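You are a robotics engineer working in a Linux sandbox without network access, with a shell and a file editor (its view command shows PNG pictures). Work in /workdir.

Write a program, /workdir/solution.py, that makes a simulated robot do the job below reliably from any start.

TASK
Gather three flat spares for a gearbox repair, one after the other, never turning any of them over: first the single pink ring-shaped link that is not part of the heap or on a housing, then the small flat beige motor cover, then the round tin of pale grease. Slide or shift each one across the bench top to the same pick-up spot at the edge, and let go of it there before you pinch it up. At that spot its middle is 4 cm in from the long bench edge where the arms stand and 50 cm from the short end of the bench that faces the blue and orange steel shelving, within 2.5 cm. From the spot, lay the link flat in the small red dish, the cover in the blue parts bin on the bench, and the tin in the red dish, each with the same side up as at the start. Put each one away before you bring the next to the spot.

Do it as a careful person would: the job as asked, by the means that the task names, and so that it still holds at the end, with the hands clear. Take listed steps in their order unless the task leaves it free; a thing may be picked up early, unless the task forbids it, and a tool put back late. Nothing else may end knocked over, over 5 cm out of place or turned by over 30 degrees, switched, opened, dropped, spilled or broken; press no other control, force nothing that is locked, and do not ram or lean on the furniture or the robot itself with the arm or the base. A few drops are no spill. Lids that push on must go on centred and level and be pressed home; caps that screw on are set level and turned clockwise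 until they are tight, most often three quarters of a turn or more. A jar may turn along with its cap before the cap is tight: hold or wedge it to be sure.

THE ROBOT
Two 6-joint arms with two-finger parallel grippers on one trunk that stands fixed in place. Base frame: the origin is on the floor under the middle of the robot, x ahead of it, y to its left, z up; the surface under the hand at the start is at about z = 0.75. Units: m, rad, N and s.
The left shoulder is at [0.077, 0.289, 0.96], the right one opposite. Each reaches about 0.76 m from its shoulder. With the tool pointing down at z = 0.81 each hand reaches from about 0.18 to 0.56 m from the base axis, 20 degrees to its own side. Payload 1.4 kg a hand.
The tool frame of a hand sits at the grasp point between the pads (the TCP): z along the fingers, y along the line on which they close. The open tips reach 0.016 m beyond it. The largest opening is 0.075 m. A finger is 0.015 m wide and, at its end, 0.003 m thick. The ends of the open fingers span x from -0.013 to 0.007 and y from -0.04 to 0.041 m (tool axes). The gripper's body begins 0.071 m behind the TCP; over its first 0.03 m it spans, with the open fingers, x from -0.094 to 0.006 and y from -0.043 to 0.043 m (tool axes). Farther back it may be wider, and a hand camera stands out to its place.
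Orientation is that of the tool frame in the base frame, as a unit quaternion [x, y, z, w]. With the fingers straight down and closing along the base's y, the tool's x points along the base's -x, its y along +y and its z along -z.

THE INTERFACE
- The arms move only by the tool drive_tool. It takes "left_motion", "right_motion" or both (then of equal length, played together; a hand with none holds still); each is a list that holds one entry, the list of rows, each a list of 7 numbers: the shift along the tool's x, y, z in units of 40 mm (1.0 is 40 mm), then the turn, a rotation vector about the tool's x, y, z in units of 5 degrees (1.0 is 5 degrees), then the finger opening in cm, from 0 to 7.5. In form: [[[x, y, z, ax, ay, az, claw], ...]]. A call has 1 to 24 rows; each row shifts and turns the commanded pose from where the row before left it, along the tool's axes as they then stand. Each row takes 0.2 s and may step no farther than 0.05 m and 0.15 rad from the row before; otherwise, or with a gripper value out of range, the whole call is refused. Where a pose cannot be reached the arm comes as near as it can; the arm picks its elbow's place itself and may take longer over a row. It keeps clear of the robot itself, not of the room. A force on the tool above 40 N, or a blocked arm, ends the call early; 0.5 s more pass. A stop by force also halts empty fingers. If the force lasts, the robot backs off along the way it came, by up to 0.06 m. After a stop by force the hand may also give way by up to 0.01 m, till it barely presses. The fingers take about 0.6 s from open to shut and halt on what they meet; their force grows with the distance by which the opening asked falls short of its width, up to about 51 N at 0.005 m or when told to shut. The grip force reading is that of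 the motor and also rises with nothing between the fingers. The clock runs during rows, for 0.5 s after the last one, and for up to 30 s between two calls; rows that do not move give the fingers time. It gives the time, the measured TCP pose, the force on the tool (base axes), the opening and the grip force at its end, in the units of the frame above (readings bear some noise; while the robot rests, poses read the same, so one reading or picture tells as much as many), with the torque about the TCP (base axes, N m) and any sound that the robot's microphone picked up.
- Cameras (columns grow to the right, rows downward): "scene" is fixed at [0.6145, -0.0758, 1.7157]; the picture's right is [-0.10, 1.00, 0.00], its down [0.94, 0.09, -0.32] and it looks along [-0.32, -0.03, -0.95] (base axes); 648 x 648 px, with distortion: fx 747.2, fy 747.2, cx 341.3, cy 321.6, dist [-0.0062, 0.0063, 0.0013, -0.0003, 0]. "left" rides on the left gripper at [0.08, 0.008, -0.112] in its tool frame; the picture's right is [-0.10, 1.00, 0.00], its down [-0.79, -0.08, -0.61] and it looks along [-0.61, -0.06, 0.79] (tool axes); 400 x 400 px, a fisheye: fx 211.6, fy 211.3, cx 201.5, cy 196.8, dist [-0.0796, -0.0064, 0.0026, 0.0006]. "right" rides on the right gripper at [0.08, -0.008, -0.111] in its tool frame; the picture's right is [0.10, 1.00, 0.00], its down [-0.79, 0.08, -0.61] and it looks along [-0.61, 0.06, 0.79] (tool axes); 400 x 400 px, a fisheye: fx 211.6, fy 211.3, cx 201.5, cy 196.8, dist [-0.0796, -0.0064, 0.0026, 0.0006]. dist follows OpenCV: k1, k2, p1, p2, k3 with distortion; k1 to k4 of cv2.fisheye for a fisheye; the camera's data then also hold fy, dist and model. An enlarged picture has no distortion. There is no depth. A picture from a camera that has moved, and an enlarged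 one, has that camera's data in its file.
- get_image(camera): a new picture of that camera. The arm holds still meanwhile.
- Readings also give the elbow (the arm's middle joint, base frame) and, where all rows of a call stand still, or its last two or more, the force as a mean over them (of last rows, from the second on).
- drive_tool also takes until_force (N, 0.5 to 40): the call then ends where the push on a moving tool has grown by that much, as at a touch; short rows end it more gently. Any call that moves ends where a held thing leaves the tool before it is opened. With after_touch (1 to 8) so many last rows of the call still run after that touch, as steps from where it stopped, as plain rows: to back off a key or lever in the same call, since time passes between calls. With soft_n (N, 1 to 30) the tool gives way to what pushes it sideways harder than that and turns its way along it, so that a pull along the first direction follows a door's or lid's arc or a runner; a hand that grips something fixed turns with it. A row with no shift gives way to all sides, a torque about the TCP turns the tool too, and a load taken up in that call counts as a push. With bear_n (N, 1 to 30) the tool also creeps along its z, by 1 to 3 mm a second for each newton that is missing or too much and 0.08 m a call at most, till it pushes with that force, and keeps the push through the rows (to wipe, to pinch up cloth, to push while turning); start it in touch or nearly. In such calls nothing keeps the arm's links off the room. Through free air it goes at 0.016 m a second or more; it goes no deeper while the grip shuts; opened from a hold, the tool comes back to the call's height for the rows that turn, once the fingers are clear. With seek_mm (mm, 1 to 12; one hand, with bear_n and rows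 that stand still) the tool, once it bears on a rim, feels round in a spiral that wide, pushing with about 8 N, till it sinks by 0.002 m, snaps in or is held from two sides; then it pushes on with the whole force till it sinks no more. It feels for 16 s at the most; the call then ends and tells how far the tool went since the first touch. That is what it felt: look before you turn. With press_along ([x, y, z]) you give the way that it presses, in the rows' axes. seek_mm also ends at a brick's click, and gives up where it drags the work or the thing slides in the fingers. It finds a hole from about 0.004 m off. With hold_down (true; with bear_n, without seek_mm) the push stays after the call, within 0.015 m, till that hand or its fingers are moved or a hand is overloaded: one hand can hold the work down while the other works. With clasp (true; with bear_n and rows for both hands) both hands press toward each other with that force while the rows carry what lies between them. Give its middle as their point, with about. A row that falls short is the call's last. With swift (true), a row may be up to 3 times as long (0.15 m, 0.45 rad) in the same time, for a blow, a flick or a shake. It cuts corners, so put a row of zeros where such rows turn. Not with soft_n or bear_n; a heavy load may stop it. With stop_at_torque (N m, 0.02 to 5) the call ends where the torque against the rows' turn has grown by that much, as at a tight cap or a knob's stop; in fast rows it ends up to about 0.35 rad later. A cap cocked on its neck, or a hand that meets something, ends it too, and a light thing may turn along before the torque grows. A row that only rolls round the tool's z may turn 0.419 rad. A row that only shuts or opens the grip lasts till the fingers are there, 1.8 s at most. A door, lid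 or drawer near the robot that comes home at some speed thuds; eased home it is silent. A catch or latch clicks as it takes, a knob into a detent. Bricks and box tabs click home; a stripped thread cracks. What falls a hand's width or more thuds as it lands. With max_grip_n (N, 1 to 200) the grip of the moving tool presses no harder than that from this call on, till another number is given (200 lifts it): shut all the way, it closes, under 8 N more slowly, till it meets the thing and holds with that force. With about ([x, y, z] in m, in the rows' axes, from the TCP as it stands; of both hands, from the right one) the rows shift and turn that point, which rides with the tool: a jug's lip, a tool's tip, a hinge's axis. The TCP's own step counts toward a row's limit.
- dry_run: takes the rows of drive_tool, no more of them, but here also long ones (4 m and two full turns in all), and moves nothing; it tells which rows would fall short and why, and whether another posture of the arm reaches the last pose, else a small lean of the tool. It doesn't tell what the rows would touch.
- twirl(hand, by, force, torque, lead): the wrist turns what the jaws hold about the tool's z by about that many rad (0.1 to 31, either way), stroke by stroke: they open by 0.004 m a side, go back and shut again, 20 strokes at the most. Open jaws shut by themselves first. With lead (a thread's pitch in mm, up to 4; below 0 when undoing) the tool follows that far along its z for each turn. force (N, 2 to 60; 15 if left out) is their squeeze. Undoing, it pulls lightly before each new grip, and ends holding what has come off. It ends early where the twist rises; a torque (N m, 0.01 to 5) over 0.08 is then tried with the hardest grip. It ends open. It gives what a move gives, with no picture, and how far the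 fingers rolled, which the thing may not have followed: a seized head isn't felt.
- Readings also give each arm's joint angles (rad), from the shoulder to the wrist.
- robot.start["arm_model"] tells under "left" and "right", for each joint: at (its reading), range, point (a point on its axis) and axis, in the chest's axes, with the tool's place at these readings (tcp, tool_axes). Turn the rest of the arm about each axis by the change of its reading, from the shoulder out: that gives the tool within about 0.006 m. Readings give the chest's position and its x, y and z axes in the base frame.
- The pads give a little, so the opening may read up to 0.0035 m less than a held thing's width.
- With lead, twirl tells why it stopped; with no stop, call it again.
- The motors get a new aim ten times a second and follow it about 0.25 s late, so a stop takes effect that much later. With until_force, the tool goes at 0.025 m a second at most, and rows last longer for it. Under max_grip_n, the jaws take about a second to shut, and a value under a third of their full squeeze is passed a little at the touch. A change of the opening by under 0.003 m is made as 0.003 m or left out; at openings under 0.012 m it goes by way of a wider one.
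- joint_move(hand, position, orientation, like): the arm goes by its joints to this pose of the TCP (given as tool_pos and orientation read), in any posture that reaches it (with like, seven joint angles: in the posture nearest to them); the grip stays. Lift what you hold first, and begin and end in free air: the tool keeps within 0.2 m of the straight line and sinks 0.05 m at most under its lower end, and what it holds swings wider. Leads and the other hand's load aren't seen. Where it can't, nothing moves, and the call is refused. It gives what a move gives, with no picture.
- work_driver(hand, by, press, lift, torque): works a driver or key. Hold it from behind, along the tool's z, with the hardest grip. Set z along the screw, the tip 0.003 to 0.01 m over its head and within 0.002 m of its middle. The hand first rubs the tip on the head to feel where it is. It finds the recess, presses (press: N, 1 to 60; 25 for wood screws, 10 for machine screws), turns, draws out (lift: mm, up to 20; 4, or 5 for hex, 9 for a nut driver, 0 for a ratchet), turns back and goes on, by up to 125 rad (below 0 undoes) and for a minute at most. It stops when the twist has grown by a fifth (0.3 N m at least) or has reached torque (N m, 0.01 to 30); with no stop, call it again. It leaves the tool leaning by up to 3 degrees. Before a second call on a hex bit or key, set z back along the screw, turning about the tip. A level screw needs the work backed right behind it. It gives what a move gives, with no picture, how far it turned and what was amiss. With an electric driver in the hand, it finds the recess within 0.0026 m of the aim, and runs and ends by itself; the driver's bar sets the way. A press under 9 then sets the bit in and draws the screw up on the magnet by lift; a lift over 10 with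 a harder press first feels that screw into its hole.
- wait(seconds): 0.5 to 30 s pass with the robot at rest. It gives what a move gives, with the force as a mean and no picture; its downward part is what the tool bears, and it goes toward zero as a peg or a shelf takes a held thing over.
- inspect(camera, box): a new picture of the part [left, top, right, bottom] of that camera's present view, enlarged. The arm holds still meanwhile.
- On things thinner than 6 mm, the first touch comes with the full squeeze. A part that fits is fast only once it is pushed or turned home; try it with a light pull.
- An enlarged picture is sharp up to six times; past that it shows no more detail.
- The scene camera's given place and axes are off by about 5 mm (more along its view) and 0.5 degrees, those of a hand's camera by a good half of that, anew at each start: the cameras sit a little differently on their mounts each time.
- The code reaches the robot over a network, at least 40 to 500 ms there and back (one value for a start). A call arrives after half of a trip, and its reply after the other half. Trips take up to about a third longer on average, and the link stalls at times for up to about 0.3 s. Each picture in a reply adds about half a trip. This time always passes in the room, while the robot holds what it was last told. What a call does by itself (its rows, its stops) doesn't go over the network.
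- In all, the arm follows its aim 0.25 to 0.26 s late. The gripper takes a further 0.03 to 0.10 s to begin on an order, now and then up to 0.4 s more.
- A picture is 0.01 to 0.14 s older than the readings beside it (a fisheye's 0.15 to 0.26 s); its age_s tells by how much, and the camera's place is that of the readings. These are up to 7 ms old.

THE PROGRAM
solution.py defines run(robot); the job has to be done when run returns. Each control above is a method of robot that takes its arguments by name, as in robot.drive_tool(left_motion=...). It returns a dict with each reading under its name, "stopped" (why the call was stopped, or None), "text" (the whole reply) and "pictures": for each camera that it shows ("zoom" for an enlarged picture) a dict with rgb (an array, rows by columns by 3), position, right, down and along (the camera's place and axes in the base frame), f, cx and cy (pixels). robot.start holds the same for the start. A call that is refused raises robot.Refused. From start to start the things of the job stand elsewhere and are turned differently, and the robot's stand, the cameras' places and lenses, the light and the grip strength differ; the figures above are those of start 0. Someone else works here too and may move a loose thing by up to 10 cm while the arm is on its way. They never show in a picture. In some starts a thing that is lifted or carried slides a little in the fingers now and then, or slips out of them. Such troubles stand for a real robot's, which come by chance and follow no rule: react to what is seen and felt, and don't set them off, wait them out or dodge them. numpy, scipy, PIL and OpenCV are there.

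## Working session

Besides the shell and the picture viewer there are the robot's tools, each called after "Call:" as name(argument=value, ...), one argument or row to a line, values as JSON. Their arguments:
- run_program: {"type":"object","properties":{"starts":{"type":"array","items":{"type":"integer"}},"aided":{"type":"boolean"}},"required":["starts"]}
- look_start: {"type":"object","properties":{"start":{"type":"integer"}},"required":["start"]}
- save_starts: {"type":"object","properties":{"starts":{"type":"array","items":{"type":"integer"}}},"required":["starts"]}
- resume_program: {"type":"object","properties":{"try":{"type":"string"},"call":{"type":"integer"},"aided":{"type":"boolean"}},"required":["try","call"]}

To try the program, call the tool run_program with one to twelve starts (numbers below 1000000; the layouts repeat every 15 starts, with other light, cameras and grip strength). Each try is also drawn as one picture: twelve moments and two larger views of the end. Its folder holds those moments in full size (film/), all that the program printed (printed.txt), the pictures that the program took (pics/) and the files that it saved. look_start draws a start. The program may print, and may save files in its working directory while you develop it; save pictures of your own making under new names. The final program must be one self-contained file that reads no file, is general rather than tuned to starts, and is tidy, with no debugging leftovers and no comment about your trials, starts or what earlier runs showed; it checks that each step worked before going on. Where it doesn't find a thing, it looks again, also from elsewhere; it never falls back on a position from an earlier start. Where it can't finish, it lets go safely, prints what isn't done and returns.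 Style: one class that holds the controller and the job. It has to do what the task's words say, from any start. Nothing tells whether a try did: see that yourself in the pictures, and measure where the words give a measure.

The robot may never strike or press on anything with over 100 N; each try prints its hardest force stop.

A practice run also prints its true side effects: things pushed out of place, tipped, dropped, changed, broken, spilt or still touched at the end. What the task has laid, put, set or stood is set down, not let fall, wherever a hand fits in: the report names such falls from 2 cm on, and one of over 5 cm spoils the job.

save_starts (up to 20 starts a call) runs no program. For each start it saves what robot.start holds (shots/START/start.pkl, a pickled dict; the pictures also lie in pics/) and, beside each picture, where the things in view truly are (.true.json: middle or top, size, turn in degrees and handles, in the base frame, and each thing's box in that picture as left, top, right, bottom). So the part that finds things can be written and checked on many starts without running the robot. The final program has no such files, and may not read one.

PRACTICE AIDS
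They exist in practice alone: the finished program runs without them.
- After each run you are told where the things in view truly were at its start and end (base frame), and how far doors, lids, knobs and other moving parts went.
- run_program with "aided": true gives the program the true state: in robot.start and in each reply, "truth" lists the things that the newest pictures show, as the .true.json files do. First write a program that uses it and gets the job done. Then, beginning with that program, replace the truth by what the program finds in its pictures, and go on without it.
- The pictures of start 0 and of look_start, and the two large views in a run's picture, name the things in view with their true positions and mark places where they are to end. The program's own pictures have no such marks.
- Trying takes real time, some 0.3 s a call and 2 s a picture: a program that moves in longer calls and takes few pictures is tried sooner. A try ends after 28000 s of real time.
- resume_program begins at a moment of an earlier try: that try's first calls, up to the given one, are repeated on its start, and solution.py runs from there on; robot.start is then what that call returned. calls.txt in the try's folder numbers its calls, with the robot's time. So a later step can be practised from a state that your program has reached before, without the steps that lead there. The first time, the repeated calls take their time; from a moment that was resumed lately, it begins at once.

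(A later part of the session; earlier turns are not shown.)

```bash
cd /workdir && sed -n 1,420p p3_job.py
```

```text
# ---------------------------------------------------------------- the controller and the job

class SpareGatherer:
    """Drives both arms through the job. A step that fails raises RuntimeError."""

    def __init__(self, robot):
        self.robot = robot
        self.readings = robot.start
        self.places = {}
        self.set_down = set()
        self.failed_grips = []
        self.edge = None
        self.spot = None
        self.arms = {hand: SimpleNamespace(
            shape=arm_shape(robot.start["arm_model"][hand], robot.start["chest position"]),
            command=self.tool(hand), opening=FULL_OPENING, parked=False, unsure=False,
            shift=np.zeros(3), turn=np.eye(3), mount=np.zeros(3)) for hand in SIDES}

    # ------------------------------------------------------------ the job

    def run(self):
        try:
            self.prepare()
            for name, container in ORDER:
                self.gather(name, container)
        except (RuntimeError, self.robot.Refused) as trouble:
            print(f"Cannot go on: {trouble}.")
        self.withdraw()
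        for name, container in ORDER:
            print(f"The {name} {'lies' if self.is_in(name, container) else 'is NOT put away'} in the {container}.")

    def prepare(self):
        """Map the bench, calibrate both hands against the map and find the pick-up spot."""
        self.withdraw()
        views = [self.survey()[0], *self.calibrate("left"), *self.calibrate("right")]
        more_views = self.hand_views()
        while (edge := find_long_edge(views)) is None or (corner := find_corner(views, edge)) is None:
            views.append(next(more_views, None))
            if views[-1] is None:
                raise RuntimeError("the corner of the bench is not in sight")
        inward, along = edge_axes(edge)
        self.edge, self.spot = edge, np.r_[corner + SPOT_FROM_EDGE * inward + SPOT_FROM_END * along, BENCH_Z]

    def gather(self, name, container):
        """Put one spare away by way of the spot; after a mishap, go on from wherever it lies."""
        slid, self.failed_grips = False, []
        for steps_left in range(STEPS_PER_SPARE, -1, -1):
            try:
                self.withdraw()
                self.locate({name, container} | THINGS.keys() - self.places.keys())
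                if self.is_in(name, container):
                    return
                self.set_down.discard(name)
                if steps_left and slid and distance(self.places[name], self.spot) < SPOT_TOLERANCE:
                    self.put_away(name, container)
                elif steps_left:
                    self.slide_to_spot(name, container)
                    slid = True
            except RuntimeError as trouble:
                print(f"Trouble with the {name}: {trouble}.")
                slid = False
        raise RuntimeError(f"the {name} did not get into the {container}")

    def is_in(self, name, container):
        return name in self.places and container_at(self.places[name], self.places) == container

    def slide_to_spot(self, name, container):
        """Pinch a spare, slide it over the bench to the spot, and let go of it."""
        grip = self.hover_over(name, lambda: self.plan_slide(name, container))
        self.pinch(name, grip)
        hand, arm, (bend, end) = grip.hand, self.arms[grip.hand], grip.path
        end = poses_over(self.spot, end[3:4], end[4], grip.held)[0]
        poses = [*between(grip.pose, bend, 0.016), *between(bend, end, 0.016)]
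        floor = self.pose(hand)[2] - arm.shift[2]
        self.move(hand, [raised(self.pose(hand), -0.001)])
        for count, pose in enumerate(poses + [end] * 4, 1 - len(poses)):
            self.drag(hand, pose, floor + arm.shift[2])
            self.places[name] = at_height(under_hand(self.pose(hand), grip.held), BENCH_Z)
            self.check_hold(hand, name)
            if count % 5 == 0:
                self.aligned_view(hand, carried=name)
            if count >= 0 and distance(self.pose(hand), end) < 0.003:
                break
        self.lower(hand, at_height(end, floor + arm.shift[2]), feel=True)
        self.release(hand, THINGS[name].opening)

    def put_away(self, name, container):
        """Pinch a spare up from the spot and set it down in its container."""
        grip = self.hover_over(name, lambda: self.plan_transfer(name, container, self.places[name], {}))
        if distance(self.places[name], self.spot) > SPOT_TOLERANCE + 0.004:
            raise RuntimeError("it is no longer at the spot")
        hand = grip.hand
        self.pinch(name, grip)
        try:
            goal = self.bring_over(name, container, grip)
            self.land(hand, goal)
            self.check_hold(hand, name)
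        except RuntimeError:
            if self.holds(hand, name):
                self.carry(name, grip, raised(grip.pose, CARRY_ROOM))
            raise
        self.places[name] = under_hand(self.pose(hand), grip.held)
        self.release(hand, self.gap(hand) + RELEASE_OPENING + 0.002)
        self.set_down.add(name)
        self.move(hand, [at_height(self.aim(hand), BENCH_Z + THINGS[container].height + HOVER)])
        self.note(self.aligned_view(hand, carried=name), name)

    def bring_over(self, name, container, grip):
        """Carry a spare over its container, as the cameras see it from there; gives the pose for setting down."""
        for _ in range(4):
            goal, before = self.plan_release(name, container, grip).pose, dict(self.places)
            self.carry(name, grip, raised(goal, THINGS[container].height + CARRY_ROOM - FLOOR_THICKNESS))
            view, seen = self.look_round(grip.hand, carried=name)
            if container not in {*seen, *view.landmarks}:
                raise RuntimeError(f"the {container} is not under the hand")
            if not has_moved(container, before[container], self.places[container], 0.003):
                return goal
        raise RuntimeError(f"the {container} does not stay in its place")

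    def hover_over(self, name, plan):
        """Hover over a spare with a grip that fits what the cameras see from there, and give that grip."""
        for _ in range(4):
            grip = plan()
            if grip is None:
                raise RuntimeError("no hand can get at it")
            before = dict(self.places)
            self.travel(grip.hand, raised(grip.pose, HOVER), THINGS[name].opening)
            if not self.note(self.look_round(grip.hand)[0], name):
                self.failed_grips.append(grip)
                raise RuntimeError("the hand's camera does not see it")
            if not any(has_moved(other, place, self.places[other], 0.006) for other, place in before.items()):
                grip.pose = pinch_pose(name, self.places[name], *grip.pose[3:])
                return grip
        raise RuntimeError("things do not stay in their places")

    def pinch(self, name, grip):
        """Lower the open fingers round a spare, check by the hand's camera where it lies, and shut them on it."""
        hand, thing = grip.hand, THINGS[name]
        self.failed_grips.append(grip)
        for leeway in (1, 1, 1.3, 1.6):
            self.land(hand, grip.pose, feel=thing.tip_height == 0)
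            if thing.tip_height == 0:
                self.calibrate_by_touch(hand, grip.pose[2])
            before = self.places[name]
            if not self.note(self.hand_view(hand), name) or has_moved(name, before, self.places[name], 0.009):
                raise RuntimeError("it is not between the fingers")
            grip.pose = pinch_pose(name, self.places[name], *grip.pose[3:])
            miss = in_hand(self.pose(hand), grip.pose)[:2]
            if np.all(np.abs(miss) < leeway * np.array(thing.leeway)):
                self.set_opening(hand, 0, max_grip_n=thing.grip)
                self.check_hold(hand, name)
                grip.held[0] += miss[0]
                self.failed_grips.pop()
                return
            self.move(hand, [raised(self.pose(hand), 0.022)], step=0.01)
        raise RuntimeError("the fingers do not come down round it")

    def carry(self, name, grip, goal):
        """Carry a spare to a pose, no higher than the things on the way ask for."""
        hand = grip.hand
        try:
            self.move(hand, self.plan_carry(name, grip, goal), step=0.016, rest=1)
            self.check_hold(hand, name)
        finally:
            self.places[name] = at_height(under_hand(self.pose(hand), grip.held), BENCH_Z)

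    def holds(self, hand, name):
        return -0.006 < self.gap(hand) - THINGS[name].size[1] < 0.005

    def check_hold(self, hand, name):
        if not self.holds(hand, name):
            raise RuntimeError("the fingers do not hold it")

    def release(self, hand, opening):
        """Ease the push off, open the fingers and lift them clear.

        The joints' friction turns round as the hand rises, so the aim first goes to the hand's other side.
        """
        self.move(hand, [self.pose(hand) - np.clip(self.lag(hand), -FREE_LAG, FREE_LAG) * [1, 1, 0, 1, 1]])
        self.set_opening(hand, opening)
        self.move(hand, [raised(self.aim(hand), HOVER + 0.005)], step=0.01)

    def withdraw(self):
        """Set down whatever a hand still holds, and park both arms."""
        for hand, arm in self.arms.items():
            try:
                if arm.opening == 0 and self.gap(hand) > 0.005:
                    self.lower(hand, at_height(self.pose(hand), BENCH_Z), feel=True)
                    self.release(hand, self.gap(hand) + RELEASE_OPENING + 0.002)
                self.park(hand)
            except (RuntimeError, self.robot.Refused) as trouble:
                print(f"The {hand} hand could not withdraw: {trouble}.")

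    # ------------------------------------------------------------ planning

    def others(self, name):
        return {other: place for other, place in self.places.items() if other != name}

    def risks(self, hand, poses, name, gap, held=None, rise=HOVER):
        """For each pose, a cost for coming near other things, the robot's plate or the arm's limits."""
        arm = self.arms[hand]
        costs = strain(arm, poses, rise)
        able = costs < 2 * RISK_LIMIT
        if able.any():
            points = outline(poses[able], name, gap, held)
            room = room_for(poses[able], points, self.others(name))
            plate = prism_distance(points[..., 0] - arm.shift[0] - PLATE_FRONT, points[..., 2] - PLATE_TOP).min(axis=1)
            costs[able] += shortfall(room, 0.012, 0.005) + shortfall(room, 0.03, 0.04) + shortfall(plate, 0.024, 0.005)
        return np.where(able, costs, np.inf)

    def grips(self, name, place, skews=(0,)):
        """The ways to pinch a spare, square to its sides or a little askew; the best first, failed ones later."""
        thing = THINGS[name]
        turns = itertools.product(YAWS, (0,)) if name == "tin" else itertools.product((0, np.pi), skews)
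        turn, skew, lean = np.array([(*way, lean) for way in turns for lean in thing.leans]).T
        yaws = wrap(place[3] + place[4] * thing.twist + turn + skew)
        poses = np.array([pinch_pose(name, place, *way) for way in zip(yaws, lean)])
        grips = []
        for hand in SIDES:
            risks = self.risks(hand, poses, name, thing.opening)
            costs = risks + 10 * skew ** 2 + thing.lean_cost * lean ** 2
            for failed in self.failed_grips:
                if failed.hand == hand:
                    costs += 1.5 * (np.linalg.norm(wrap(poses - failed.pose) * [10, 10, 0, 1, 2], axis=1) < 0.4)
            grips += [SimpleNamespace(hand=hand, pose=pose, held=in_hand(pose, place), cost=cost)
                      for pose, risk, cost in zip(poses, risks, costs) if risk < RISK_LIMIT]
        return sorted(grips, key=lambda grip: grip.cost)

    def plan_release(self, name, container, grip):
        """The best pose for setting a held spare down in a container, leaving room for the spares to come."""
        box, place, thing = THINGS[container], self.places[container], THINGS[name]
        slack = (np.array(box.foot) - thing.size[1]) / 2 - WALL_THICKNESS
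        grid = [(x * slack[0], y * slack[1], FLOOR_THICKNESS)
                for x in np.linspace(-0.9, 0.9, 17) for y in np.linspace(-0.8, 0.8, 7)]
        poses = poses_over(put(np.array(grid), place), wrap(place[3] + YAWS), grip.pose[4], grip.held)
        costs = self.risks(grip.hand, poses, name, thing.size[1] + RELEASE_OPENING, grip.held, box.height + HOVER)
        for later, home in ORDER[ORDER.index((name, container)) + 1:]:
            if home == container:
                offset = (box.foot[0] - THINGS[later].size[0]) / 2 - WALL_THICKNESS - 0.005
                ends = put(np.array([[offset, 0, FLOOR_THICKNESS], [-offset, 0, FLOOR_THICKNESS]]), place)
                foot = load_outline(poses, name, grip.held)
                room = np.maximum(*[room_for(poses, foot, {later: np.r_[end, 0, 1]}) for end in ends])
                costs += shortfall(room, 0.012, 0.005)
        return SimpleNamespace(pose=poses[costs.argmin()], cost=costs.min())

    def plan_transfer(self, name, container, place, release_costs):
        """The best grip for taking a spare from a place to its container, or None; release_costs is a memo."""
        best = None
        for grip in self.grips(name, place):
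            if best and grip.cost >= best.cost:
                break
            key = (grip.hand, grip.pose[4], round(grip.held[0], 4))
            if key not in release_costs:
                release_costs[key] = self.plan_release(name, container, grip).cost
            grip.cost += release_costs[key]
            if best is None or grip.cost < best.cost:
                best = grip
        return best

    def plan_slide(self, name, container):
        """The best grip, with its path, for sliding a spare to the spot so that it can be put away from there."""
        place, release_costs = self.places[name], {}
        transfers = [self.plan_transfer(name, container, np.r_[self.spot, place[3] + turn, place[4]], release_costs)
                     for turn in YAWS]
        later = np.array([transfer.cost if transfer else np.inf for transfer in transfers])
        options = []
        for grip in self.grips(name, place, SKEWS):
            ends = poses_over(self.spot, grip.pose[3] + YAWS, grip.pose[4], grip.held)
            risks = self.risks(grip.hand, ends, name, THINGS[name].opening, grip.held)
            costs = grip.cost + risks + later + 0.2 * np.abs(YAWS)
            options += [(cost, grip, end) for cost, end, risk in zip(costs, ends, risks) if risk < RISK_LIMIT]
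        best = None
        for cost, grip, end in sorted(options, key=lambda option: option[0])[:30]:
            if best and cost >= best.cost - 0.5:
                break
            path_cost, path = self.plan_path(
                grip.pose, end, lambda poses: self.risks(grip.hand, poses, name, THINGS[name].size[1], grip.held))
            if best is None or cost + path_cost < best.cost:
                best = SimpleNamespace(**{**vars(grip), "cost": cost + path_cost, "path": path})
        return best

    def plan_path(self, start, end, risks_at):
        """The best way over the bench from one pose to another by one bend: its cost, the bend and the end."""
        inward = edge_axes(self.edge)[0]
        aside = heading(np.arctan2(end[0] - start[0], start[1] - end[1]))
        best = (np.inf, None)
        for share, detour in itertools.product((0.5, 0.1, 0.9), (0, 0.025, -0.025, 0.05, -0.05, 0.08, -0.08, 0.12, -0.12)):
            for turned in (share, 0, 1):
                bend = start + (end - start) * [share, share, share, turned, 0] + np.r_[detour * aside, 0, 0, 0]
                poses = np.vstack([between(start, bend, 0.012), between(bend, end, 0.012)])
                risks = risks_at(poses) + shortfall((poses[:, :2] - self.edge[0, :2]) @ inward, 0.034, 0.005)
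                cost = risks.max() + 0.1 * risks.sum() + 0.012 * len(poses)
                if best[1] is None or cost < best[0] - 0.05:
                    best = (cost, np.array([bend, end]))
            if best[0] < 0.5:
                break
        return best

    def plan_carry(self, name, grip, goal):
        """Poses that bring a spare to a pose, low and over bare bench, rising only over what is in the way."""
        start = self.pose(grip.hand)
        start = np.r_[start[:2], max(start[2], grip.pose[2] + CARRY_ROOM), start[3], goal[4]]
        bystanders = {other: place for other, place in self.others(name).items()
                      if container_at(place, self.places) != dict(ORDER)[name]}

        def risks_at(poses):
            shadow = load_outline(poses, name, grip.held) * [1, 1, 0] + [0, 0, BENCH_Z]
            return strain(self.arms[grip.hand], poses, 0) + shortfall(room_for(poses, shadow, bystanders), 0.03, 0.02)

        bend, end = self.plan_path(start, at_height(goal, start[2]), risks_at)[1]
        poses = np.vstack([start, between(start, bend, 0.012), between(bend, end, 0.012)])
        needed = np.r_[poses[:-1, 2], goal[2]]
        for z in np.arange(start[2], TRAVEL_Z + 0.02, 0.004):
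            poses[:, 2] = z
            room = room_for(poses, outline(poses, name, THINGS[name].size[1], grip.held), self.others(name))
            needed = np.where(room < CARRY_ROOM - 0.004, np.maximum(needed, z + 0.004), needed)
        steps = np.arange(len(poses))
        poses[:, 2] = (needed - 0.012 * np.maximum(np.abs(steps[:, None] - steps) - 1, 0)).max(axis=1)
        return np.vstack([poses, goal])

    # ------------------------------------------------------------ looking

    def survey(self, carried=None):
        """Look at the bench from above and note what has moved; gives the view and the things in sight."""
        view = make_view(self.robot.get_image(camera="scene")["pictures"]["scene"])
        seen = set()
        for name in THINGS:
            for blob in self.candidates(view, name)[:3] if name != carried else ():
                if self.still_there(view, name, blob, 0.002) or self.note(self.close_up(view, name, blob.place), name):
                    seen.add(name)
                    break
        return view, seen

    def close_up(self, view, name, place):
        """An enlarged scene view of a thing and some bench top round it."""
        container = container_at(place, self.places)
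        if container and not THINGS[name].hollow:
            name, place = container, self.places[container]
        box = box_round(view, place[:3], 0.7 * THINGS[name].size[0] + 0.04)
        return make_view(self.robot.inspect(camera="scene", box=box)["pictures"]["zoom"])

    def candidates(self, view, name):
        """The blobs that may be a thing; those in easy reach and near its last place come first."""
        blobs = list(find(view, name, self.places))
        for blob in blobs:
            reach = min(distance(blob.place, arm.shape.base) for arm in self.arms.values()) - THINGS[name].size[0] / 2
            away = distance(blob.place, self.places[name]) if name in self.places else abs(blob.place[1]) - 0.18
            blob.score = blob.overlap - 2 * max(reach - 0.53, 0) - 2 * max(away - 0.13, 0)
        return sorted((blob for blob in blobs if blob.score > 0.45), key=lambda blob: -blob.score)

    def still_there(self, view, name, blob, slack):
        """Whether a blob shows a thing at the place that is known."""
        if name not in self.places:
            return False
        return (not has_moved(name, blob.place, self.places[name], slack)
                or overlap(view, name, self.places[name], blob) > blob.overlap - 0.03)

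    def note(self, view, name, slack=0.0):
        """Whether a thing surely shows in a view; its place is taken from there unless it is within the slack."""
        for blob in self.candidates(view, name):
            if slack and self.still_there(view, name, blob, slack):
                return True
            if blob.overlap > SURE and blob.share > SURE:
                self.update(name, blob.place)
                return True
        return False

    def update(self, name, place):
        """Give a thing a new place; a container takes along what lies in it."""
        for other in self.others(name):
            if self.is_in(other, name):
                old = self.places[name]
                yaw = old[3] + wrap(2 * (place[3] - old[3])) / 2
                self.places[other] = under_hand(np.r_[place[:3], yaw], in_hand(old, self.places[other]))
        self.places[name] = place

    def locate(self, names):
        """Find things from above, or else with the hands' cameras; what was set down may lie hidden."""
        missing = names - self.set_down - self.survey()[1]
        if missing:
            missing -= self.survey()[1]
        views = self.hand_views()
        while missing and (view := next(views, None)):
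            missing = {other for other in missing if not self.note(view, other)}
        if missing:
            raise RuntimeError(f"the {' and the '.join(missing)} cannot be seen")

    def look_round(self, hand, carried=None):
        """Note what has moved, from above and from a hand; gives the hand's view and the things in sight."""
        seen = self.survey(carried)[1]
        view = self.aligned_view(hand, carried)
        for name, place in self.others(carried).items():
            near = distance(place, view.position) < THINGS[name].size[0] / 2 + 0.15
            if name not in seen and near and self.note(view, name, 0.004):
                seen.add(name)
        return view, seen

    def hand_views(self):
        """Views of the bench from several poses of either hand."""
        for hand in sorted(SIDES, key=SIDES.get):
            for pose in LOOK_POSES:
                self.travel(hand, self.mirrored(hand, pose), FULL_OPENING)
                yield self.aligned_view(hand)

    def hand_view(self, hand):
        """A hand camera's view, set into the map by the readings and the calibration."""
        arm = self.arms[hand]
        view = make_view(self.robot.get_image(camera=hand)["pictures"][hand])
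        position, axes = self.tool(hand)
        view.position += axes @ arm.mount
        move_view(view, position + axes @ TIP_IN_TOOL, arm.shift, arm.turn)
        return view

    def aligned_view(self, hand, carried=None, error=FINE_ERROR):
        """A hand camera's view fitted to the map by landmarks; the hand's calibration is corrected by that fit."""
        arm, view, pivot = self.arms[hand], self.hand_view(hand), self.pose(hand)[:3]
        places = {name: place for name, place in self.others(carried).items()
                  if THINGS[name].hollow or not container_at(place, self.places)}
        shift, turn, view.landmarks = fit_camera(view, pivot, places, self.edge, error)
```

```bash
cd /workdir && sed -n 420,900p p3_job.py
```

```text
        shift, turn, view.landmarks = fit_camera(view, pivot, places, self.edge, error)
        move_view(view, pivot, shift, turn)
        arm.shift, arm.turn = arm.shift + shift, turn @ arm.turn
        return view

    def calibrate(self, hand):
        """Find how a hand's camera sits and how far its readings are from the map; gives two fitted views."""
        arm, views = self.arms[hand], []
        for pose in LOOK_POSES:
            self.travel(hand, self.mirrored(hand, pose), FULL_OPENING)
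            if not arm.mount.any():
                self.measure_mount(hand)
            before = arm.shift, arm.turn
            view = self.aligned_view(hand, error=FINE_ERROR if views else RAW_ERROR)
            if len(view.landmarks) >= 3:
                views.append(view)
            else:
                arm.shift, arm.turn = before
            if len(views) == 2:
                return views
        if not views:
            raise RuntimeError(f"the {hand} hand's camera cannot be fitted to the bench")
        return views

    def measure_mount(self, hand):
        """Find from the fingertips in its picture how far a hand's camera is from its stated position."""
        position, axes = self.tool(hand)
        view = make_view(self.robot.get_image(camera=hand)["pictures"][hand])
        box = box_round(view, position + axes @ TIP_CORNER_IN_TOOL, 0.05)
        view = make_view(self.robot.inspect(camera=hand, box=box)["pictures"]["zoom"])
        camera = camera_from_fingertips(view, axes, self.gap(hand))
        stated = (view.position - position) @ axes
        if camera is not None and np.linalg.norm(camera - stated) < 0.015:
            self.arms[hand].mount = camera - stated

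    def calibrate_by_touch(self, hand, z):
        """With the fingertips on the bench at a known height, correct their distance from the hand's camera."""
        arm = self.arms[hand]
        sight = arm.turn @ self.tool(hand)[1] @ SIGHT_IN_TOOL
        further = (z - self.pose(hand)[2]) / sight[2]
        arm.shift, arm.mount = arm.shift + further * sight, arm.mount - further / 2 * SIGHT_IN_TOOL

    # ------------------------------------------------------------ moving

    @staticmethod
    def mirrored(hand, pose):
        return pose * [1, SIDES[hand], 1, SIDES[hand], 1]

    def tool(self, hand):
        """The position and the axes of a tool as they are read."""
        return (np.array(self.readings[f"{hand}_tool_pos"], float),
                Rotation.from_quat(self.readings[f"{hand}_orientation"]).as_matrix())

    def gap(self, hand):
        return self.readings[f"{hand}_finger_gap"]

    def in_map(self, hand, position, axes):
        arm = self.arms[hand]
        yaw, pitch, _ = Rotation.from_matrix(arm.turn @ axes @ HAND_TO_TOOL).as_euler("ZYX")
        return np.r_[position + axes @ TIP_IN_TOOL + arm.shift, yaw, -pitch]

    def pose(self, hand):
        """Where a hand is."""
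        return self.in_map(hand, *self.tool(hand))

    def aim(self, hand):
        """Where a hand is told to be."""
        return self.in_map(hand, *self.arms[hand].command)

    def rows_to(self, hand, pose):
        """The rows that take a hand's command to a pose."""
        arm = self.arms[hand]
        position, axes = arm.command
        new_axes = arm.turn.T @ hand_axes(pose) @ HAND_TO_TOOL
        arm.command = (pose[:3] - arm.shift - new_axes @ TIP_IN_TOOL, new_axes)
        shift, turn = arm.command[0] - position, Rotation.from_matrix(axes.T @ new_axes).as_rotvec()
        count = int(max(np.linalg.norm(shift) / MAX_SHIFT, np.linalg.norm(turn) / MAX_TURN)) + 1
        turns = Rotation.from_rotvec(np.outer(np.arange(count) / count, turn)).as_matrix()
        return [[*(shift / count @ axes @ so_far / 0.04), *(np.degrees(turn / count) / 5)] for so_far in turns]

    def drive(self, hand, rows, **options):
        """Play rows; where they are cut short or out of reach, the command is only roughly known after that."""
        arm = self.arms[hand]
        arm.parked = False
        for first in range(0, len(rows), MAX_ROWS):
            motion = [[float(value) for value in (*row, arm.opening * 100)] for row in rows[first:first + MAX_ROWS]]
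            self.readings = self.robot.drive_tool(**{f"{hand}_motion": [motion]}, **options)
            if self.readings["stopped"] or any("out of reach" in key for key in self.readings):
                arm.command, arm.unsure = self.tool(hand), True
                break
        if reason := self.readings["stopped"]:
            self.readings = self.robot.wait(seconds=1)
            raise RuntimeError(f"the {hand} hand stopped ({reason})")

    def move(self, hand, goals, step=0.03, rest=0):
        """Send a hand through poses in straight lines, at a step a row."""
        rows = [row for goal in goals for pose in between(self.aim(hand), goal, step)
                for row in self.rows_to(hand, pose)]
        self.drive(hand, rows + [[0] * 6] * rest)

    def set_opening(self, hand, opening, **options):
        self.arms[hand].opening = opening
        self.drive(hand, [[0] * 6] * 2, **options)

    def travel(self, hand, goal, opening):
        """Go to a pose with the other arm parked, by way of a height that clears all things."""
        self.park(next(other for other in SIDES if other != hand))
        self.fly(hand, goal, opening)

    def park(self, hand):
        """Take a hand out of the way; a command that is only roughly known is set anew there."""
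        arm = self.arms[hand]
        if not arm.parked:
            self.fly(hand, self.mirrored(hand, PARK_POSE), FULL_OPENING)
        if arm.unsure:
            position, axes = arm.command
            self.readings = self.robot.joint_move(
                hand=hand, position=position.tolist(), orientation=Rotation.from_matrix(axes).as_quat().tolist(),
                like=list(self.readings[f"{hand}_joint angles"]))
        arm.parked, arm.unsure = True, False

    def fly(self, hand, goal, opening):
        aim = self.aim(hand)
        if aim[2] < TRAVEL_Z - 0.005:
            self.move(hand, [at_height(aim, max(aim[2], BENCH_Z + HOVER)), aloft(aim)], step=0.02)
        self.arms[hand].opening = opening
        self.move(hand, [aloft(goal), goal], rest=1)

    def lag(self, hand):
        """How far a hand's aim is ahead of it."""
        return self.aim(hand) - self.pose(hand)

    def drag(self, hand, goal, floor):
        """Go one step over the bench, aiming lower if the hand floats and higher if it rubs too hard."""
        lag = self.lag(hand)
        rubbing = np.hypot(*lag[:2]) - FREE_LAG[0]
        if rubbing > 0.025:
            raise RuntimeError(f"the {hand} hand is held up")
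        floating = max(self.pose(hand)[2] - floor - 0.0005, 0) if rubbing < 0.002 else 0
        z = np.clip(self.aim(hand)[2] + np.clip(0.25 * rubbing, -0.0005, 0.003) - floating, floor - 0.008, floor + 0.008)
        self.move(hand, [np.r_[goal[:2] + np.clip(lag[:2], -FREE_LAG[:2], FREE_LAG[:2]), z, goal[3:]]], step=0.01)

    def lower(self, hand, goal, feel=False):
        """Lower a hand to a pose within a narrowing funnel; with feel, go on until it meets something.

        The aim is corrected step by step, as the soft joints lag. Gives the height over the pose at the end.
        """
        stalled = False
        for _ in range(40):
            pose, lag = self.pose(hand), self.lag(hand)
            height = pose[2] - goal[2]
            if (stalled and lag[2] < -TOUCH_LAG) or (height < 0.002 and not feel):
                return height
            if height < -0.015:
                break
            centred = distance(pose, goal) < 0.003 + 0.12 * height or height < 0.004
            down = np.clip(height / 3, 0.003, 0.012) if centred else 0.001
            aside = np.clip(lag[:2] + 0.6 * (goal - pose)[:2], -MAX_LAG, MAX_LAG)
            self.move(hand, [np.r_[pose[:2] + aside, pose[2] + lag[2] - down, goal[3:]]], step=0.004)
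            stalled = centred and pose[2] - self.pose(hand)[2] < 0.4 * down or lag[2] < -MAX_LAG
        raise RuntimeError(f"the {hand} hand does not meet the surface")

    def land(self, hand, goal, feel=True):
        """Lower a hand onto a pose, check that nothing holds it up, and ease the push off."""
        if self.lower(hand, goal, feel) > 0.012:
            raise RuntimeError(f"the {hand} hand is held up")
        if self.lag(hand)[2] < -TOUCH_LAG:
            self.move(hand, [at_height(self.aim(hand), self.pose(hand)[2] - 0.003)])


def run(robot):
    SpareGatherer(robot).run()
```

```bash
cd /workdir && cat dev_tail.py && cat summ.py && cat t_plan.py && time python t_plan.py 0 15 2>&1 | tail -60
```

```text
# ================= development only =================
import pickle, time, traceback, functools
NAME={'crank link':'link','motor cover':'cover','grease tin':'tin','reject dish':'dish','pin bin':'bin'}
DEV=[]; CALLS=[]; TRUE={}
def say(*a): DEV.append(' '.join(str(x) for x in a))
def mm(v): return '['+' '.join(f'{x*1000:.1f}' for x in v)+']'
def pp(p): return '['+' '.join(f'{x*1000:.1f}' for x in p[:3])+f' {np.degrees(p[3]):.0f} {np.degrees(p[4]):.0f}]'
def pl(p): return '['+' '.join(f'{x*1000:.1f}' for x in p[:3])+f' {np.degrees(wrap(p[3])):.0f} {p[4]:.0f}]'
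def truth(r):
    out=''
    for t in r.get('truth') or []:
        if t['name'] in NAME and 'centre' in t:
            n=NAME[t['name']]; v=np.r_[t['centre'],t.get('yaw',0),t.get('tilt',0)]
            if n not in TRUE or np.abs((v-TRUE[n])*[1000,1000,1000,.5,.5]).max()>0.8:
                out+=f' |{n} {mm(v[:3])} y{v[3]:.0f} t{v[4]:.0f}'; TRUE[n]=v
        if 'strip' in t['name'] and 'spot' not in TRUE:
            TRUE['spot']=np.array([t['top'][0]-.135+.04,t['top'][1]-.85+.5]); out+=f" |spot {mm(TRUE['spot'])}"
    return out
class Spy:
    def __init__(s,robot): s._r=robot; s.start=robot.start; s.Refused=robot.Refused; s.job=None; CALLS.append(('start',{},robot.start)); say('start',truth(robot.start))
    def __getattr__(s,name):
        def call(**kw):
            r=getattr(s._r,name)(**kw); CALLS.append((name,kw,r)); j=s.job
            if name=='drive_tool':
                h='left' if 'left_motion' in kw else 'right'
                p=j.in_map(h,np.array(r[h+'_tool_pos']),Rotation.from_quat(r[h+'_orientation']).as_matrix())
                say(f'    {len(CALLS)-1} t{r["time_s"]:.0f} {h[0]} n{len(kw[h+"_motion"][0])}',pp(p),'lag',mm((p-j.aim(h))[:3]),f'g{r[h+"_finger_gap"]*1000:.1f}/{r[h+"_grasp_force"]:.0f} F',np.round(r[h+'_wrist_force']).astype(int),r['stopped'] or '',*['SHORT '+str(v) for k,v in r.items() if 'out of reach' in k],truth(r))
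            else: say(f'    {len(CALLS)-1} {name}',*kw.values(),truth(r))
            return r
        return call
def traced(name,show):
    f=getattr(SpareGatherer,name)
    @functools.wraps(f)
    def g(self,*a,**k):
        t=time.process_time()
        if show is None: say('==',name,*[x for x in a if isinstance(x,str)])
        try: r=f(self,*a,**k)
        except RuntimeError as e: say('  !!',name,e); raise
        if show: say('  ',name,show(self,r,*a,**k),f'({time.process_time()-t:.1f}s)')
        return r
    setattr(SpareGatherer,name,g)
def rel(j,n): return pl(j.places[n])+(' d'+mm(j.places[n][:2]-TRUE[n][:2]) if n in TRUE else '')
for n in ('slide_to_spot','put_away','pinch','carry','release','withdraw','calibrate','locate'): traced(n,None)
traced('plan_slide',lambda j,r,*a: r and f'{r.hand} {pp(r.pose)} cost {r.cost:.1f} path '+' '.join(pp(p) for p in r.path))
traced('hover_over',lambda j,r,*a: f'{r.hand} {pp(r.pose)} cost {r.cost:.1f}')
traced('prepare',lambda j,r: f'spot {mm(j.spot)} edge {mm(j.edge[:,0])} mounts '+' '.join(mm(a.mount) for a in j.arms.values())+' spot err '+(mm(j.spot[:2]-TRUE['spot']-np.mean([j.places[n][:2]-TRUE[n][:2] for n in ('link','cover') if n in TRUE and n in j.places],axis=0)) if 'spot' in TRUE else ''))
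traced('survey',lambda j,r,*a,**k: ' '.join(f'{n}{"" if n in r[1] else "?"}{rel(j,n)}' for n in j.places))
traced('note',lambda j,r,v,n,*a: f'{n} {a} {r} '+(rel(j,n) if r else '')+' cands '+' '.join(f'{b.overlap:.2f}/{b.share:.2f}/{b.score:.2f}' for b in j.candidates(v,n)))
_av=SpareGatherer.aligned_view
def aligned_view(j,h,*a,**k):
    s0=j.arms[h].shift; v=_av(j,h,*a,**k)
    say('   align',h,','.join(v.landmarks),'d',mm(j.arms[h].shift-s0),'shift',mm(j.arms[h].shift),'turn',np.round(Rotation.from_matrix(j.arms[h].turn).as_rotvec(degrees=True),1)); return v
SpareGatherer.aligned_view=aligned_view
VIEWS=[]
_mk=make_view
def make_view(p):
    v=_mk(p); v.call=len(CALLS)-1; return v
_note=SpareGatherer.note
def note(j,v,n,*a):
    VIEWS.append(('note',v.call,n,v.position,v.axes,dict(j.places),dict(TRUE))); return _note(j,v,n,*a)
SpareGatherer.note=note
_fc=fit_camera
def fit_camera(v,pivot,places,edge,spread):
    VIEWS.append(('fit',v.call,(pivot,edge,spread),v.position,v.axes,dict(places),dict(TRUE))); return _fc(v,pivot,places,edge,spread)
_cbt=SpareGatherer.calibrate_by_touch
def cbt(j,h,z): say('   touch',h,f'dz {(j.pose(h)[2]-z)*1000:.1f}'); _cbt(j,h,z)
SpareGatherer.calibrate_by_touch=cbt
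def run(robot):
    spy=Spy(robot); j=SpareGatherer(spy); spy.job=j
    try: j.run()
    except Exception: say(traceback.format_exc()); print(traceback.format_exc()[-600:])
    finally:
        pickle.dump(VIEWS,open('views.pkl','wb'))
        open('dev.txt','w').write('\n'.join(DEV)+'\n')
        pickle.dump([(n,k,{**r,'pictures':{c:{**p,'rgb':None} for c,p in (r.get('pictures') or {}).items()}}) for n,k,r in CALLS],open('log.pkl','wb'))
"""summ.py RUNDIR... : judge aided runs from the truth in their logs"""
import sys, pickle, re, numpy as np
NAME={'crank link':'link','motor cover':'cover','grease tin':'tin','reject dish':'dish','pin bin':'bin'}
REST={'link':.752,'cover':.756,'tin':.760}
for run in sys.argv[1:]:
    L=pickle.load(open(run+'/log.pkl','rb')); dev=open(run+'/dev.txt').read().split('\n')
    T={}; H=[]; spot=None; first={}
    for n,k,r in L:
        for t in r.get('truth') or []:
            if t['name'] in NAME and 'centre' in t:
                T[NAME[t['name']]]=np.r_[t['centre'],t.get('yaw',0),t.get('tilt',0)]; first.setdefault(NAME[t['name']],T[NAME[t['name']]])
            if 'strip' in t['name']: spot=np.array([t['top'][0]-.095,t['top'][1]-.35])
        H.append(dict(T))
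    phase=None; call=0; segs=[]
    for line in dev:
        m=re.match(r'    (\d+) ',line)
        if m:
            call=int(m.group(1))
            if segs: segs[-1]['end']=call
        elif line.startswith('== slide_to_spot') or line.startswith('== put_away'): segs.append(dict(kind=line.split()[1],name=line.split()[2],start=call,end=call,rel=None,pinch=None,bad=''))
        elif line.startswith('== release') and segs and segs[-1]['rel'] is None: segs[-1]['rel']=call
        elif line.startswith('== withdraw') and segs and 'stop' not in segs[-1]: segs[-1]['stop']=call
        elif line.startswith('  !! slide_to') or line.startswith('  !! put_away'): segs[-1]['bad']=line[5:].split(' ',1)[1][:70]
    out=[]
    for s in segs:
        n=s['name']; ks=[k for k in range(s['start'],s.get('stop',s['end'])+1) if n in H[k]]; a=np.array([H[k][n] for k in ks])
        if s['bad']: out.append(f"  {s['kind'][:3]} {n} @{s['start']} !! {s['bad']} -> {np.round(a[-1][:3]*1000)} t{a[-1][4]:.0f}"); continue
        if s['kind'].startswith('slide'):
            out.append(f"  sli {n} err {np.linalg.norm(a[-1,:2]-spot)*1000 if spot is not None else -1:.0f} lift {(a[:,2].max()-REST[n])*1000:.0f} tilt {a[:,4].max():.0f}")
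        else:
            b=H[s['rel']+1][n]; out.append(f"  put {n} drop {(b[2]-a[-1,2])*1000:.0f} z {a[-1,2]*1000:.0f} t{a[-1,4]:.0f}/{a[:,4].max():.0f}")
    def loc(n,c):
        d=T[n][:2]-T[c][:2]; y=np.radians(T[c][3]); return f'{n} {(d[0]*np.cos(y)+d[1]*np.sin(y))*1000:.0f},{(d[1]*np.cos(y)-d[0]*np.sin(y))*1000:.0f},z{T[n][2]*1000:.0f},t{T[n][4]:.0f}'
    F=max(np.linalg.norm(r[h+'_wrist_force']) for n,k,r in L for h in('left','right') if h+'_wrist_force' in r)
    print(run.split('/')[-1],f't{[r for n,k,r in L if "time_s" in r][-1]["time_s"]:.0f} F{F:.0f} |',loc('link','dish'),loc('cover','bin'),loc('tin','dish'),'| moved',*[f'{c} {np.linalg.norm(T[c][:2]-first[c][:2])*1000:.0f}/{T[c][3]-first[c][3]:.0f}' for c in('dish','bin')],'SHORT' if any('SHORT' in l for l in dev) else '')
    print('   '+''.join(o if '!!' not in o else '\n   '+o+'\n   ' for o in out))
from lib import *
import pickle, json, sys, time
NAME={'crank link':'link','motor cover':'cover','grease tin':'tin','reject dish':'dish','pin bin':'bin'}
def pp(p): return '['+' '.join(f'{x*1000:.0f}' for x in p[:2])+f' {np.degrees(p[3]):.0f} {np.degrees(p[4]):.0f}]'
def layout(i):
    s=pickle.load(open(f'shots/{i}/start.pkl','rb')); T={}
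    for k in range(i%15,60,15):
      for c in('scene','left','right'):
        for t in json.load(open(f'shots/{k}/pics/000_{c}.true.json'))['things']:
            if 'centre' in t and t['name'] in NAME:
                n=NAME[t['name']]; T[n]=np.array([*t['centre'][:2],.75,np.radians(t['yaw']+{'link':16,'bin':90}.get(n,0)),1])
            if 'strip' in t['name']: ex,ey=t['top'][0]-.135,t['top'][1]-.85
    j=SpareGatherer(SimpleNamespace(start=s)); j.places={n:T[n] for n in THINGS}
    j.edge=np.array([[ex,-.3,.75],[ex,.3,.75]]); j.spot=np.array([ex+.04,ey+.5,.75])
    return j
if __name__=='__main__':
  for i in range(int(sys.argv[1]),int(sys.argv[2])):
    j=layout(i); print(i,'spot',j.spot[:2],{n:pp(p) for n,p in j.places.items() if n in('dish','bin')})
    for n,c in ORDER:
        t=time.time(); g=j.plan_slide(n,c)
        if g is None: print('  ',n,'NO PLAN',pp(j.places[n])); continue
        t1=time.time()-t
        j.places[n]=under_hand(g.path[-1],g.held); g2=j.plan_transfer(n,c,j.places[n],{}); r=j.plan_release(n,c,g2)
        g2.pose=g2.pose; j.pose=lambda h,p=g2.pose:p; path=j.plan_carry(n,g2,raised(r.pose,THINGS[c].height+CARRY_ROOM-FLOOR_THICKNESS))
        sh=load_outline(path,n,g2.held)*[1,1,0]+[0,0,BENCH_Z]; clear=room_for(path,sh,{o:p for o,p in j.others(n).items() if container_at(p,j.places)!=c}).min()
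        print(f'      carry len {np.linalg.norm(np.diff(path[:,:2],axis=0),axis=1).sum()*1000:.0f} vs {distance(path[0],path[-1])*1000:.0f} clear {clear*1000:.0f} strain {strain(j.arms[g2.hand],path,0).max():.1f} z {path[:,2].max()*1000:.0f}')
        room=room_for(r.pose[None],outline(r.pose[None],n,THINGS[n].size[1]+RELEASE_OPENING,g2.held),j.others(n))[0]
        room0=room_for(g.pose[None],outline(g.pose[None],n,THINGS[n].opening,None),j.others(n))[0]
        j.places[n]=under_hand(r.pose,g2.held); loc=in_hand(j.places[c],j.places[n])
        print(f'   {n:5s} {g.hand[0]} {pp(g.pose)} r{room0*1000:.0f} {pp(g.path[0])} {pp(g.path[1])} c{g.cost:.1f} {t1:.1f}s | {g2.hand[0]} {pp(g2.pose)} {pp(r.pose)} c{g2.cost:.1f} room {room*1000:.1f} st {posture(j.arms[g2.hand],r.pose[None])[0][0]:.2f} at {loc[0]*1000:.0f},{loc[1]*1000:.0f}')
      carry len 266 vs 266 clear 50 strain 2.1 z 848
   cover l [391 71 20 0] r50 [370 36 28 0] [350 0 35 0] c2.7 0.2s | r [350 0 35 22] [581 -132 10 22] c2.6 room 5.2 st 0.92 at 59,13
      carry len 229 vs 229 clear 50 strain 0.0 z 804
   tin   l [419 226 50 0] r50 [384 113 50 0] [350 0 50 0] c3.1 0.5s | l [350 0 -130 28] [568 71 -59 28] c2.9 room 4.9 st 0.92 at -13,0
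7 spot [ 0.3  -0.05] {'dish': '[494 77 21 57]', 'bin': '[615 -157 187 57]'}
      carry len 218 vs 213 clear 37 strain 0.0 z 794
   link  l [432 -5 0 6] r13 [366 -26 -30 6] [299 -46 -60 6] c4.3 1.3s | l [299 -46 -60 6] [472 77 -69 6] c3.2 room 5.9 st 0.90 at -21,4
      carry len 288 vs 288 clear 50 strain 1.8 z 848
   cover l [340 55 -74 0] r50 [320 2 -74 0] [300 -50 -74 0] c0.5 0.2s | r [300 -50 106 17] [565 -163 7 17] c0.3 room 14.6 st 0.92 at 51,-0
      carry len 244 vs 244 clear 50 strain 0.0 z 803
   tin   l [334 164 -125 0] r50 [317 57 -125 0] [300 -50 -125 0] c2.9 0.9s | l [300 -50 -140 22] [506 82 -39 22] c2.7 room 5.0 st 0.83 at 13,0
8 spot [ 0.25 -0.05] {'dish': '[455 132 29 57]', 'bin': '[511 -140 6 57]'}
      carry len 296 vs 296 clear 48 strain 0.0 z 794
   link  r [373 -99 115 -20] r9 [310 -78 100 -20] [248 -58 85 -20] c6.7 1.4s | l [249 -55 -95 12] [477 134 -61 12] c3.7 room 5.9 st 0.82 at 21,-4
      carry len 246 vs 246 clear 50 strain 1.1 z 846
   cover r [265 83 77 0] r50 [258 16 77 0] [250 -50 77 0] c1.3 0.4s | r [250 -50 77 0] [477 -144 6 0] c0.6 room 21.4 st 0.92 at -34,0
      carry len 264 vs 264 clear 50 strain 0.1 z 802
   tin   l [312 195 43 -20] r50 [281 72 43 -20] [250 -50 43 -20] c4.6 1.0s | l [250 -50 -77 -10] [445 128 -61 -10] c3.9 room 3.2 st 0.93 at -11,1
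9 spot [0.3 0. ] {'dish': '[493 95 114 57]', 'bin': '[603 -123 -16 57]'}
      carry len 205 vs 205 clear 50 strain 0.0 z 794
   link  l [454 3 -133 0] r33 [379 3 -133 0] [304 2 -133 0] c4.3 1.4s | l [303 1 -144 12] [495 73 24 12] c3.7 room 5.9 st 0.91 at -21,4
      carry len 279 vs 279 clear 50 strain 3.8 z 848
   cover l [403 184 -85 6] r29 [352 92 -85 6] [300 0 -85 6] c1.9 0.2s | r [300 0 95 17] [551 -122 -16 17] c1.6 room 7.9 st 0.93 at -51,-13
      carry len 216 vs 216 clear 50 strain 0.0 z 804
   tin   l [396 282 -102 0] r50 [348 141 -102 0] [300 0 -102 0] c2.8 0.9s | l [300 0 -102 28] [488 107 54 28] c2.5 room 5.6 st 0.86 at 13,-0
10 spot [ 0.25 -0.1 ] {'dish': '[471 -60 -33 57]', 'bin': '[509 -246 10 57]'}
      carry len 215 vs 215 clear 50 strain 0.0 z 794
   link  r [349 -170 -18 17] r12 [349 -69 35 17] [251 -94 87 17] c6.1 1.3s | r [251 -95 87 12] [459 -41 57 12] c3.7 room 5.9 st 0.87 at -21,4
      carry len 278 vs 278 clear 50 strain 0.0 z 846
   cover r [262 37 87 -10] r8 [256 -31 79 -10] [250 -100 72 -10] c1.7 0.4s | r [250 -100 72 0] [484 -250 10 0] c0.5 room 21.4 st 0.88 at -25,0
      carry len 234 vs 234 clear 50 strain 0.0 z 803
   tin   r [325 59 -45 -20] r25 [288 -20 -45 -20] [250 -100 -45 -20] c4.8 1.1s | r [250 -100 90 22] [482 -67 27 22] c4.1 room 5.0 st 0.80 at 13,0
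11 spot [ 0.3 -0.1] {'dish': '[505 48 -85 57]', 'bin': '[594 -228 165 57]'}
      carry len 296 vs 278 clear 30 strain 0.0 z 795
   link  r [438 -119 48 0] r20 [367 -111 48 0] [296 -103 48 0] c4.9 1.0s | l [295 -104 -132 17] [513 69 5 17] c4.4 room 5.9 st 0.90 at -21,4
      carry len 279 vs 279 clear 50 strain 2.0 z 847
   cover r [412 -50 125 0] r43 [356 -75 125 0] [300 -100 125 0] c0.3 0.3s | r [300 -100 125 12] [553 -217 -15 12] c0.2 room 20.5 st 0.92 at 42,0
      carry len 247 vs 247 clear 50 strain 0.0 z 803
   tin   l [390 170 39 0] r50 [345 35 39 0] [300 -100 39 0] c3.0 0.7s | l [300 -100 -141 22] [506 35 -25 22] c2.7 room 5.0 st 0.87 at 13,0
12 spot [ 0.25 -0.05] {'dish': '[437 15 -114 57]', 'bin': '[508 -232 260 57]'}
      carry len 180 vs 180 clear 50 strain 0.0 z 793
   link  r [369 -93 -17 12] r14 [325 -26 36 12] [249 -53 88 12] c4.6 2.0s | r [249 -55 88 0] [420 0 -24 0] c3.1 room 5.9 st 0.92 at 21,-4
      carry len 340 vs 340 clear 50 strain 0.0 z 848
   cover r [256 61 7 -20] r26 [276 -40 52 -20] [250 -50 52 -20] c1.2 0.4s | r [250 -50 52 -20] [499 -282 80 -20] c0.4 room 14.6 st 0.90 at 51,0
      carry len 206 vs 206 clear 50 strain 0.1 z 802
   tin   l [248 144 53 -20] r50 [249 47 46 -20] [250 -50 38 -20] c5.8 1.1s | r [250 -50 68 -10] [443 22 141 -10] c5.0 room 1.6 st 0.92 at -9,3
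13 spot [ 0.3  -0.05] {'dish': '[487 82 94 57]', 'bin': '[555 -238 268 57]'}
      carry len 249 vs 244 clear 28 strain 0.0 z 794
   link  r [450 -122 121 0] r26 [376 -88 121 0] [302 -54 121 0] c4.3 1.1s | l [302 -54 -48 6] [489 103 4 6] c3.8 room 5.9 st 0.91 at 21,-0
      carry len 306 vs 306 clear 50 strain 0.0 z 847
   cover l [344 58 -20 0] r22 [322 4 -35 0] [300 -50 -50 0] c0.4 0.3s | r [300 -50 130 12] [542 -238 -2 12] c0.2 room 18.4 st 0.89 at -0,-13
      carry len 223 vs 223 clear 50 strain 0.0 z 803
   tin   l [329 127 -111 0] r50 [314 38 -111 0] [300 -50 -111 0] c3.2 0.8s | l [300 -50 -141 17] [488 69 -41 17] c3.0 room 4.2 st 0.85 at -13,0
14 spot [ 0.25 -0.05] {'dish': '[433 63 -98 57]', 'bin': '[606 -186 -87 57]'}
      carry len 216 vs 192 clear 24 strain 0.0 z 793
   link  r [386 -166 104 0] r50 [319 -107 97 0] [251 -47 89 0] c3.5 1.8s | l [251 -45 -91 0] [421 44 -8 0] c3.1 room 5.9 st 0.90 at 21,-4
      carry len 373 vs 373 clear 50 strain 3.2 z 848
   cover r [305 11 8 -10] r27 [277 -20 46 -10] [250 -50 83 -10] c3.5 0.2s | r [250 -50 83 17] [581 -221 3 17] c2.7 room 12.5 st 0.93 at 34,-27
      carry len 223 vs 223 clear 50 strain 0.0 z 801
   tin   l [323 121 -74 -10] r27 [286 35 -74 -10] [250 -50 -74 -10] c4.5 1.0s | l [250 -50 -74 0] [436 73 -8 0] c4.2 room 3.8 st 0.90 at -11,1
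real	1m5.832s
user	1m0.132s
sys	0m5.879s
```

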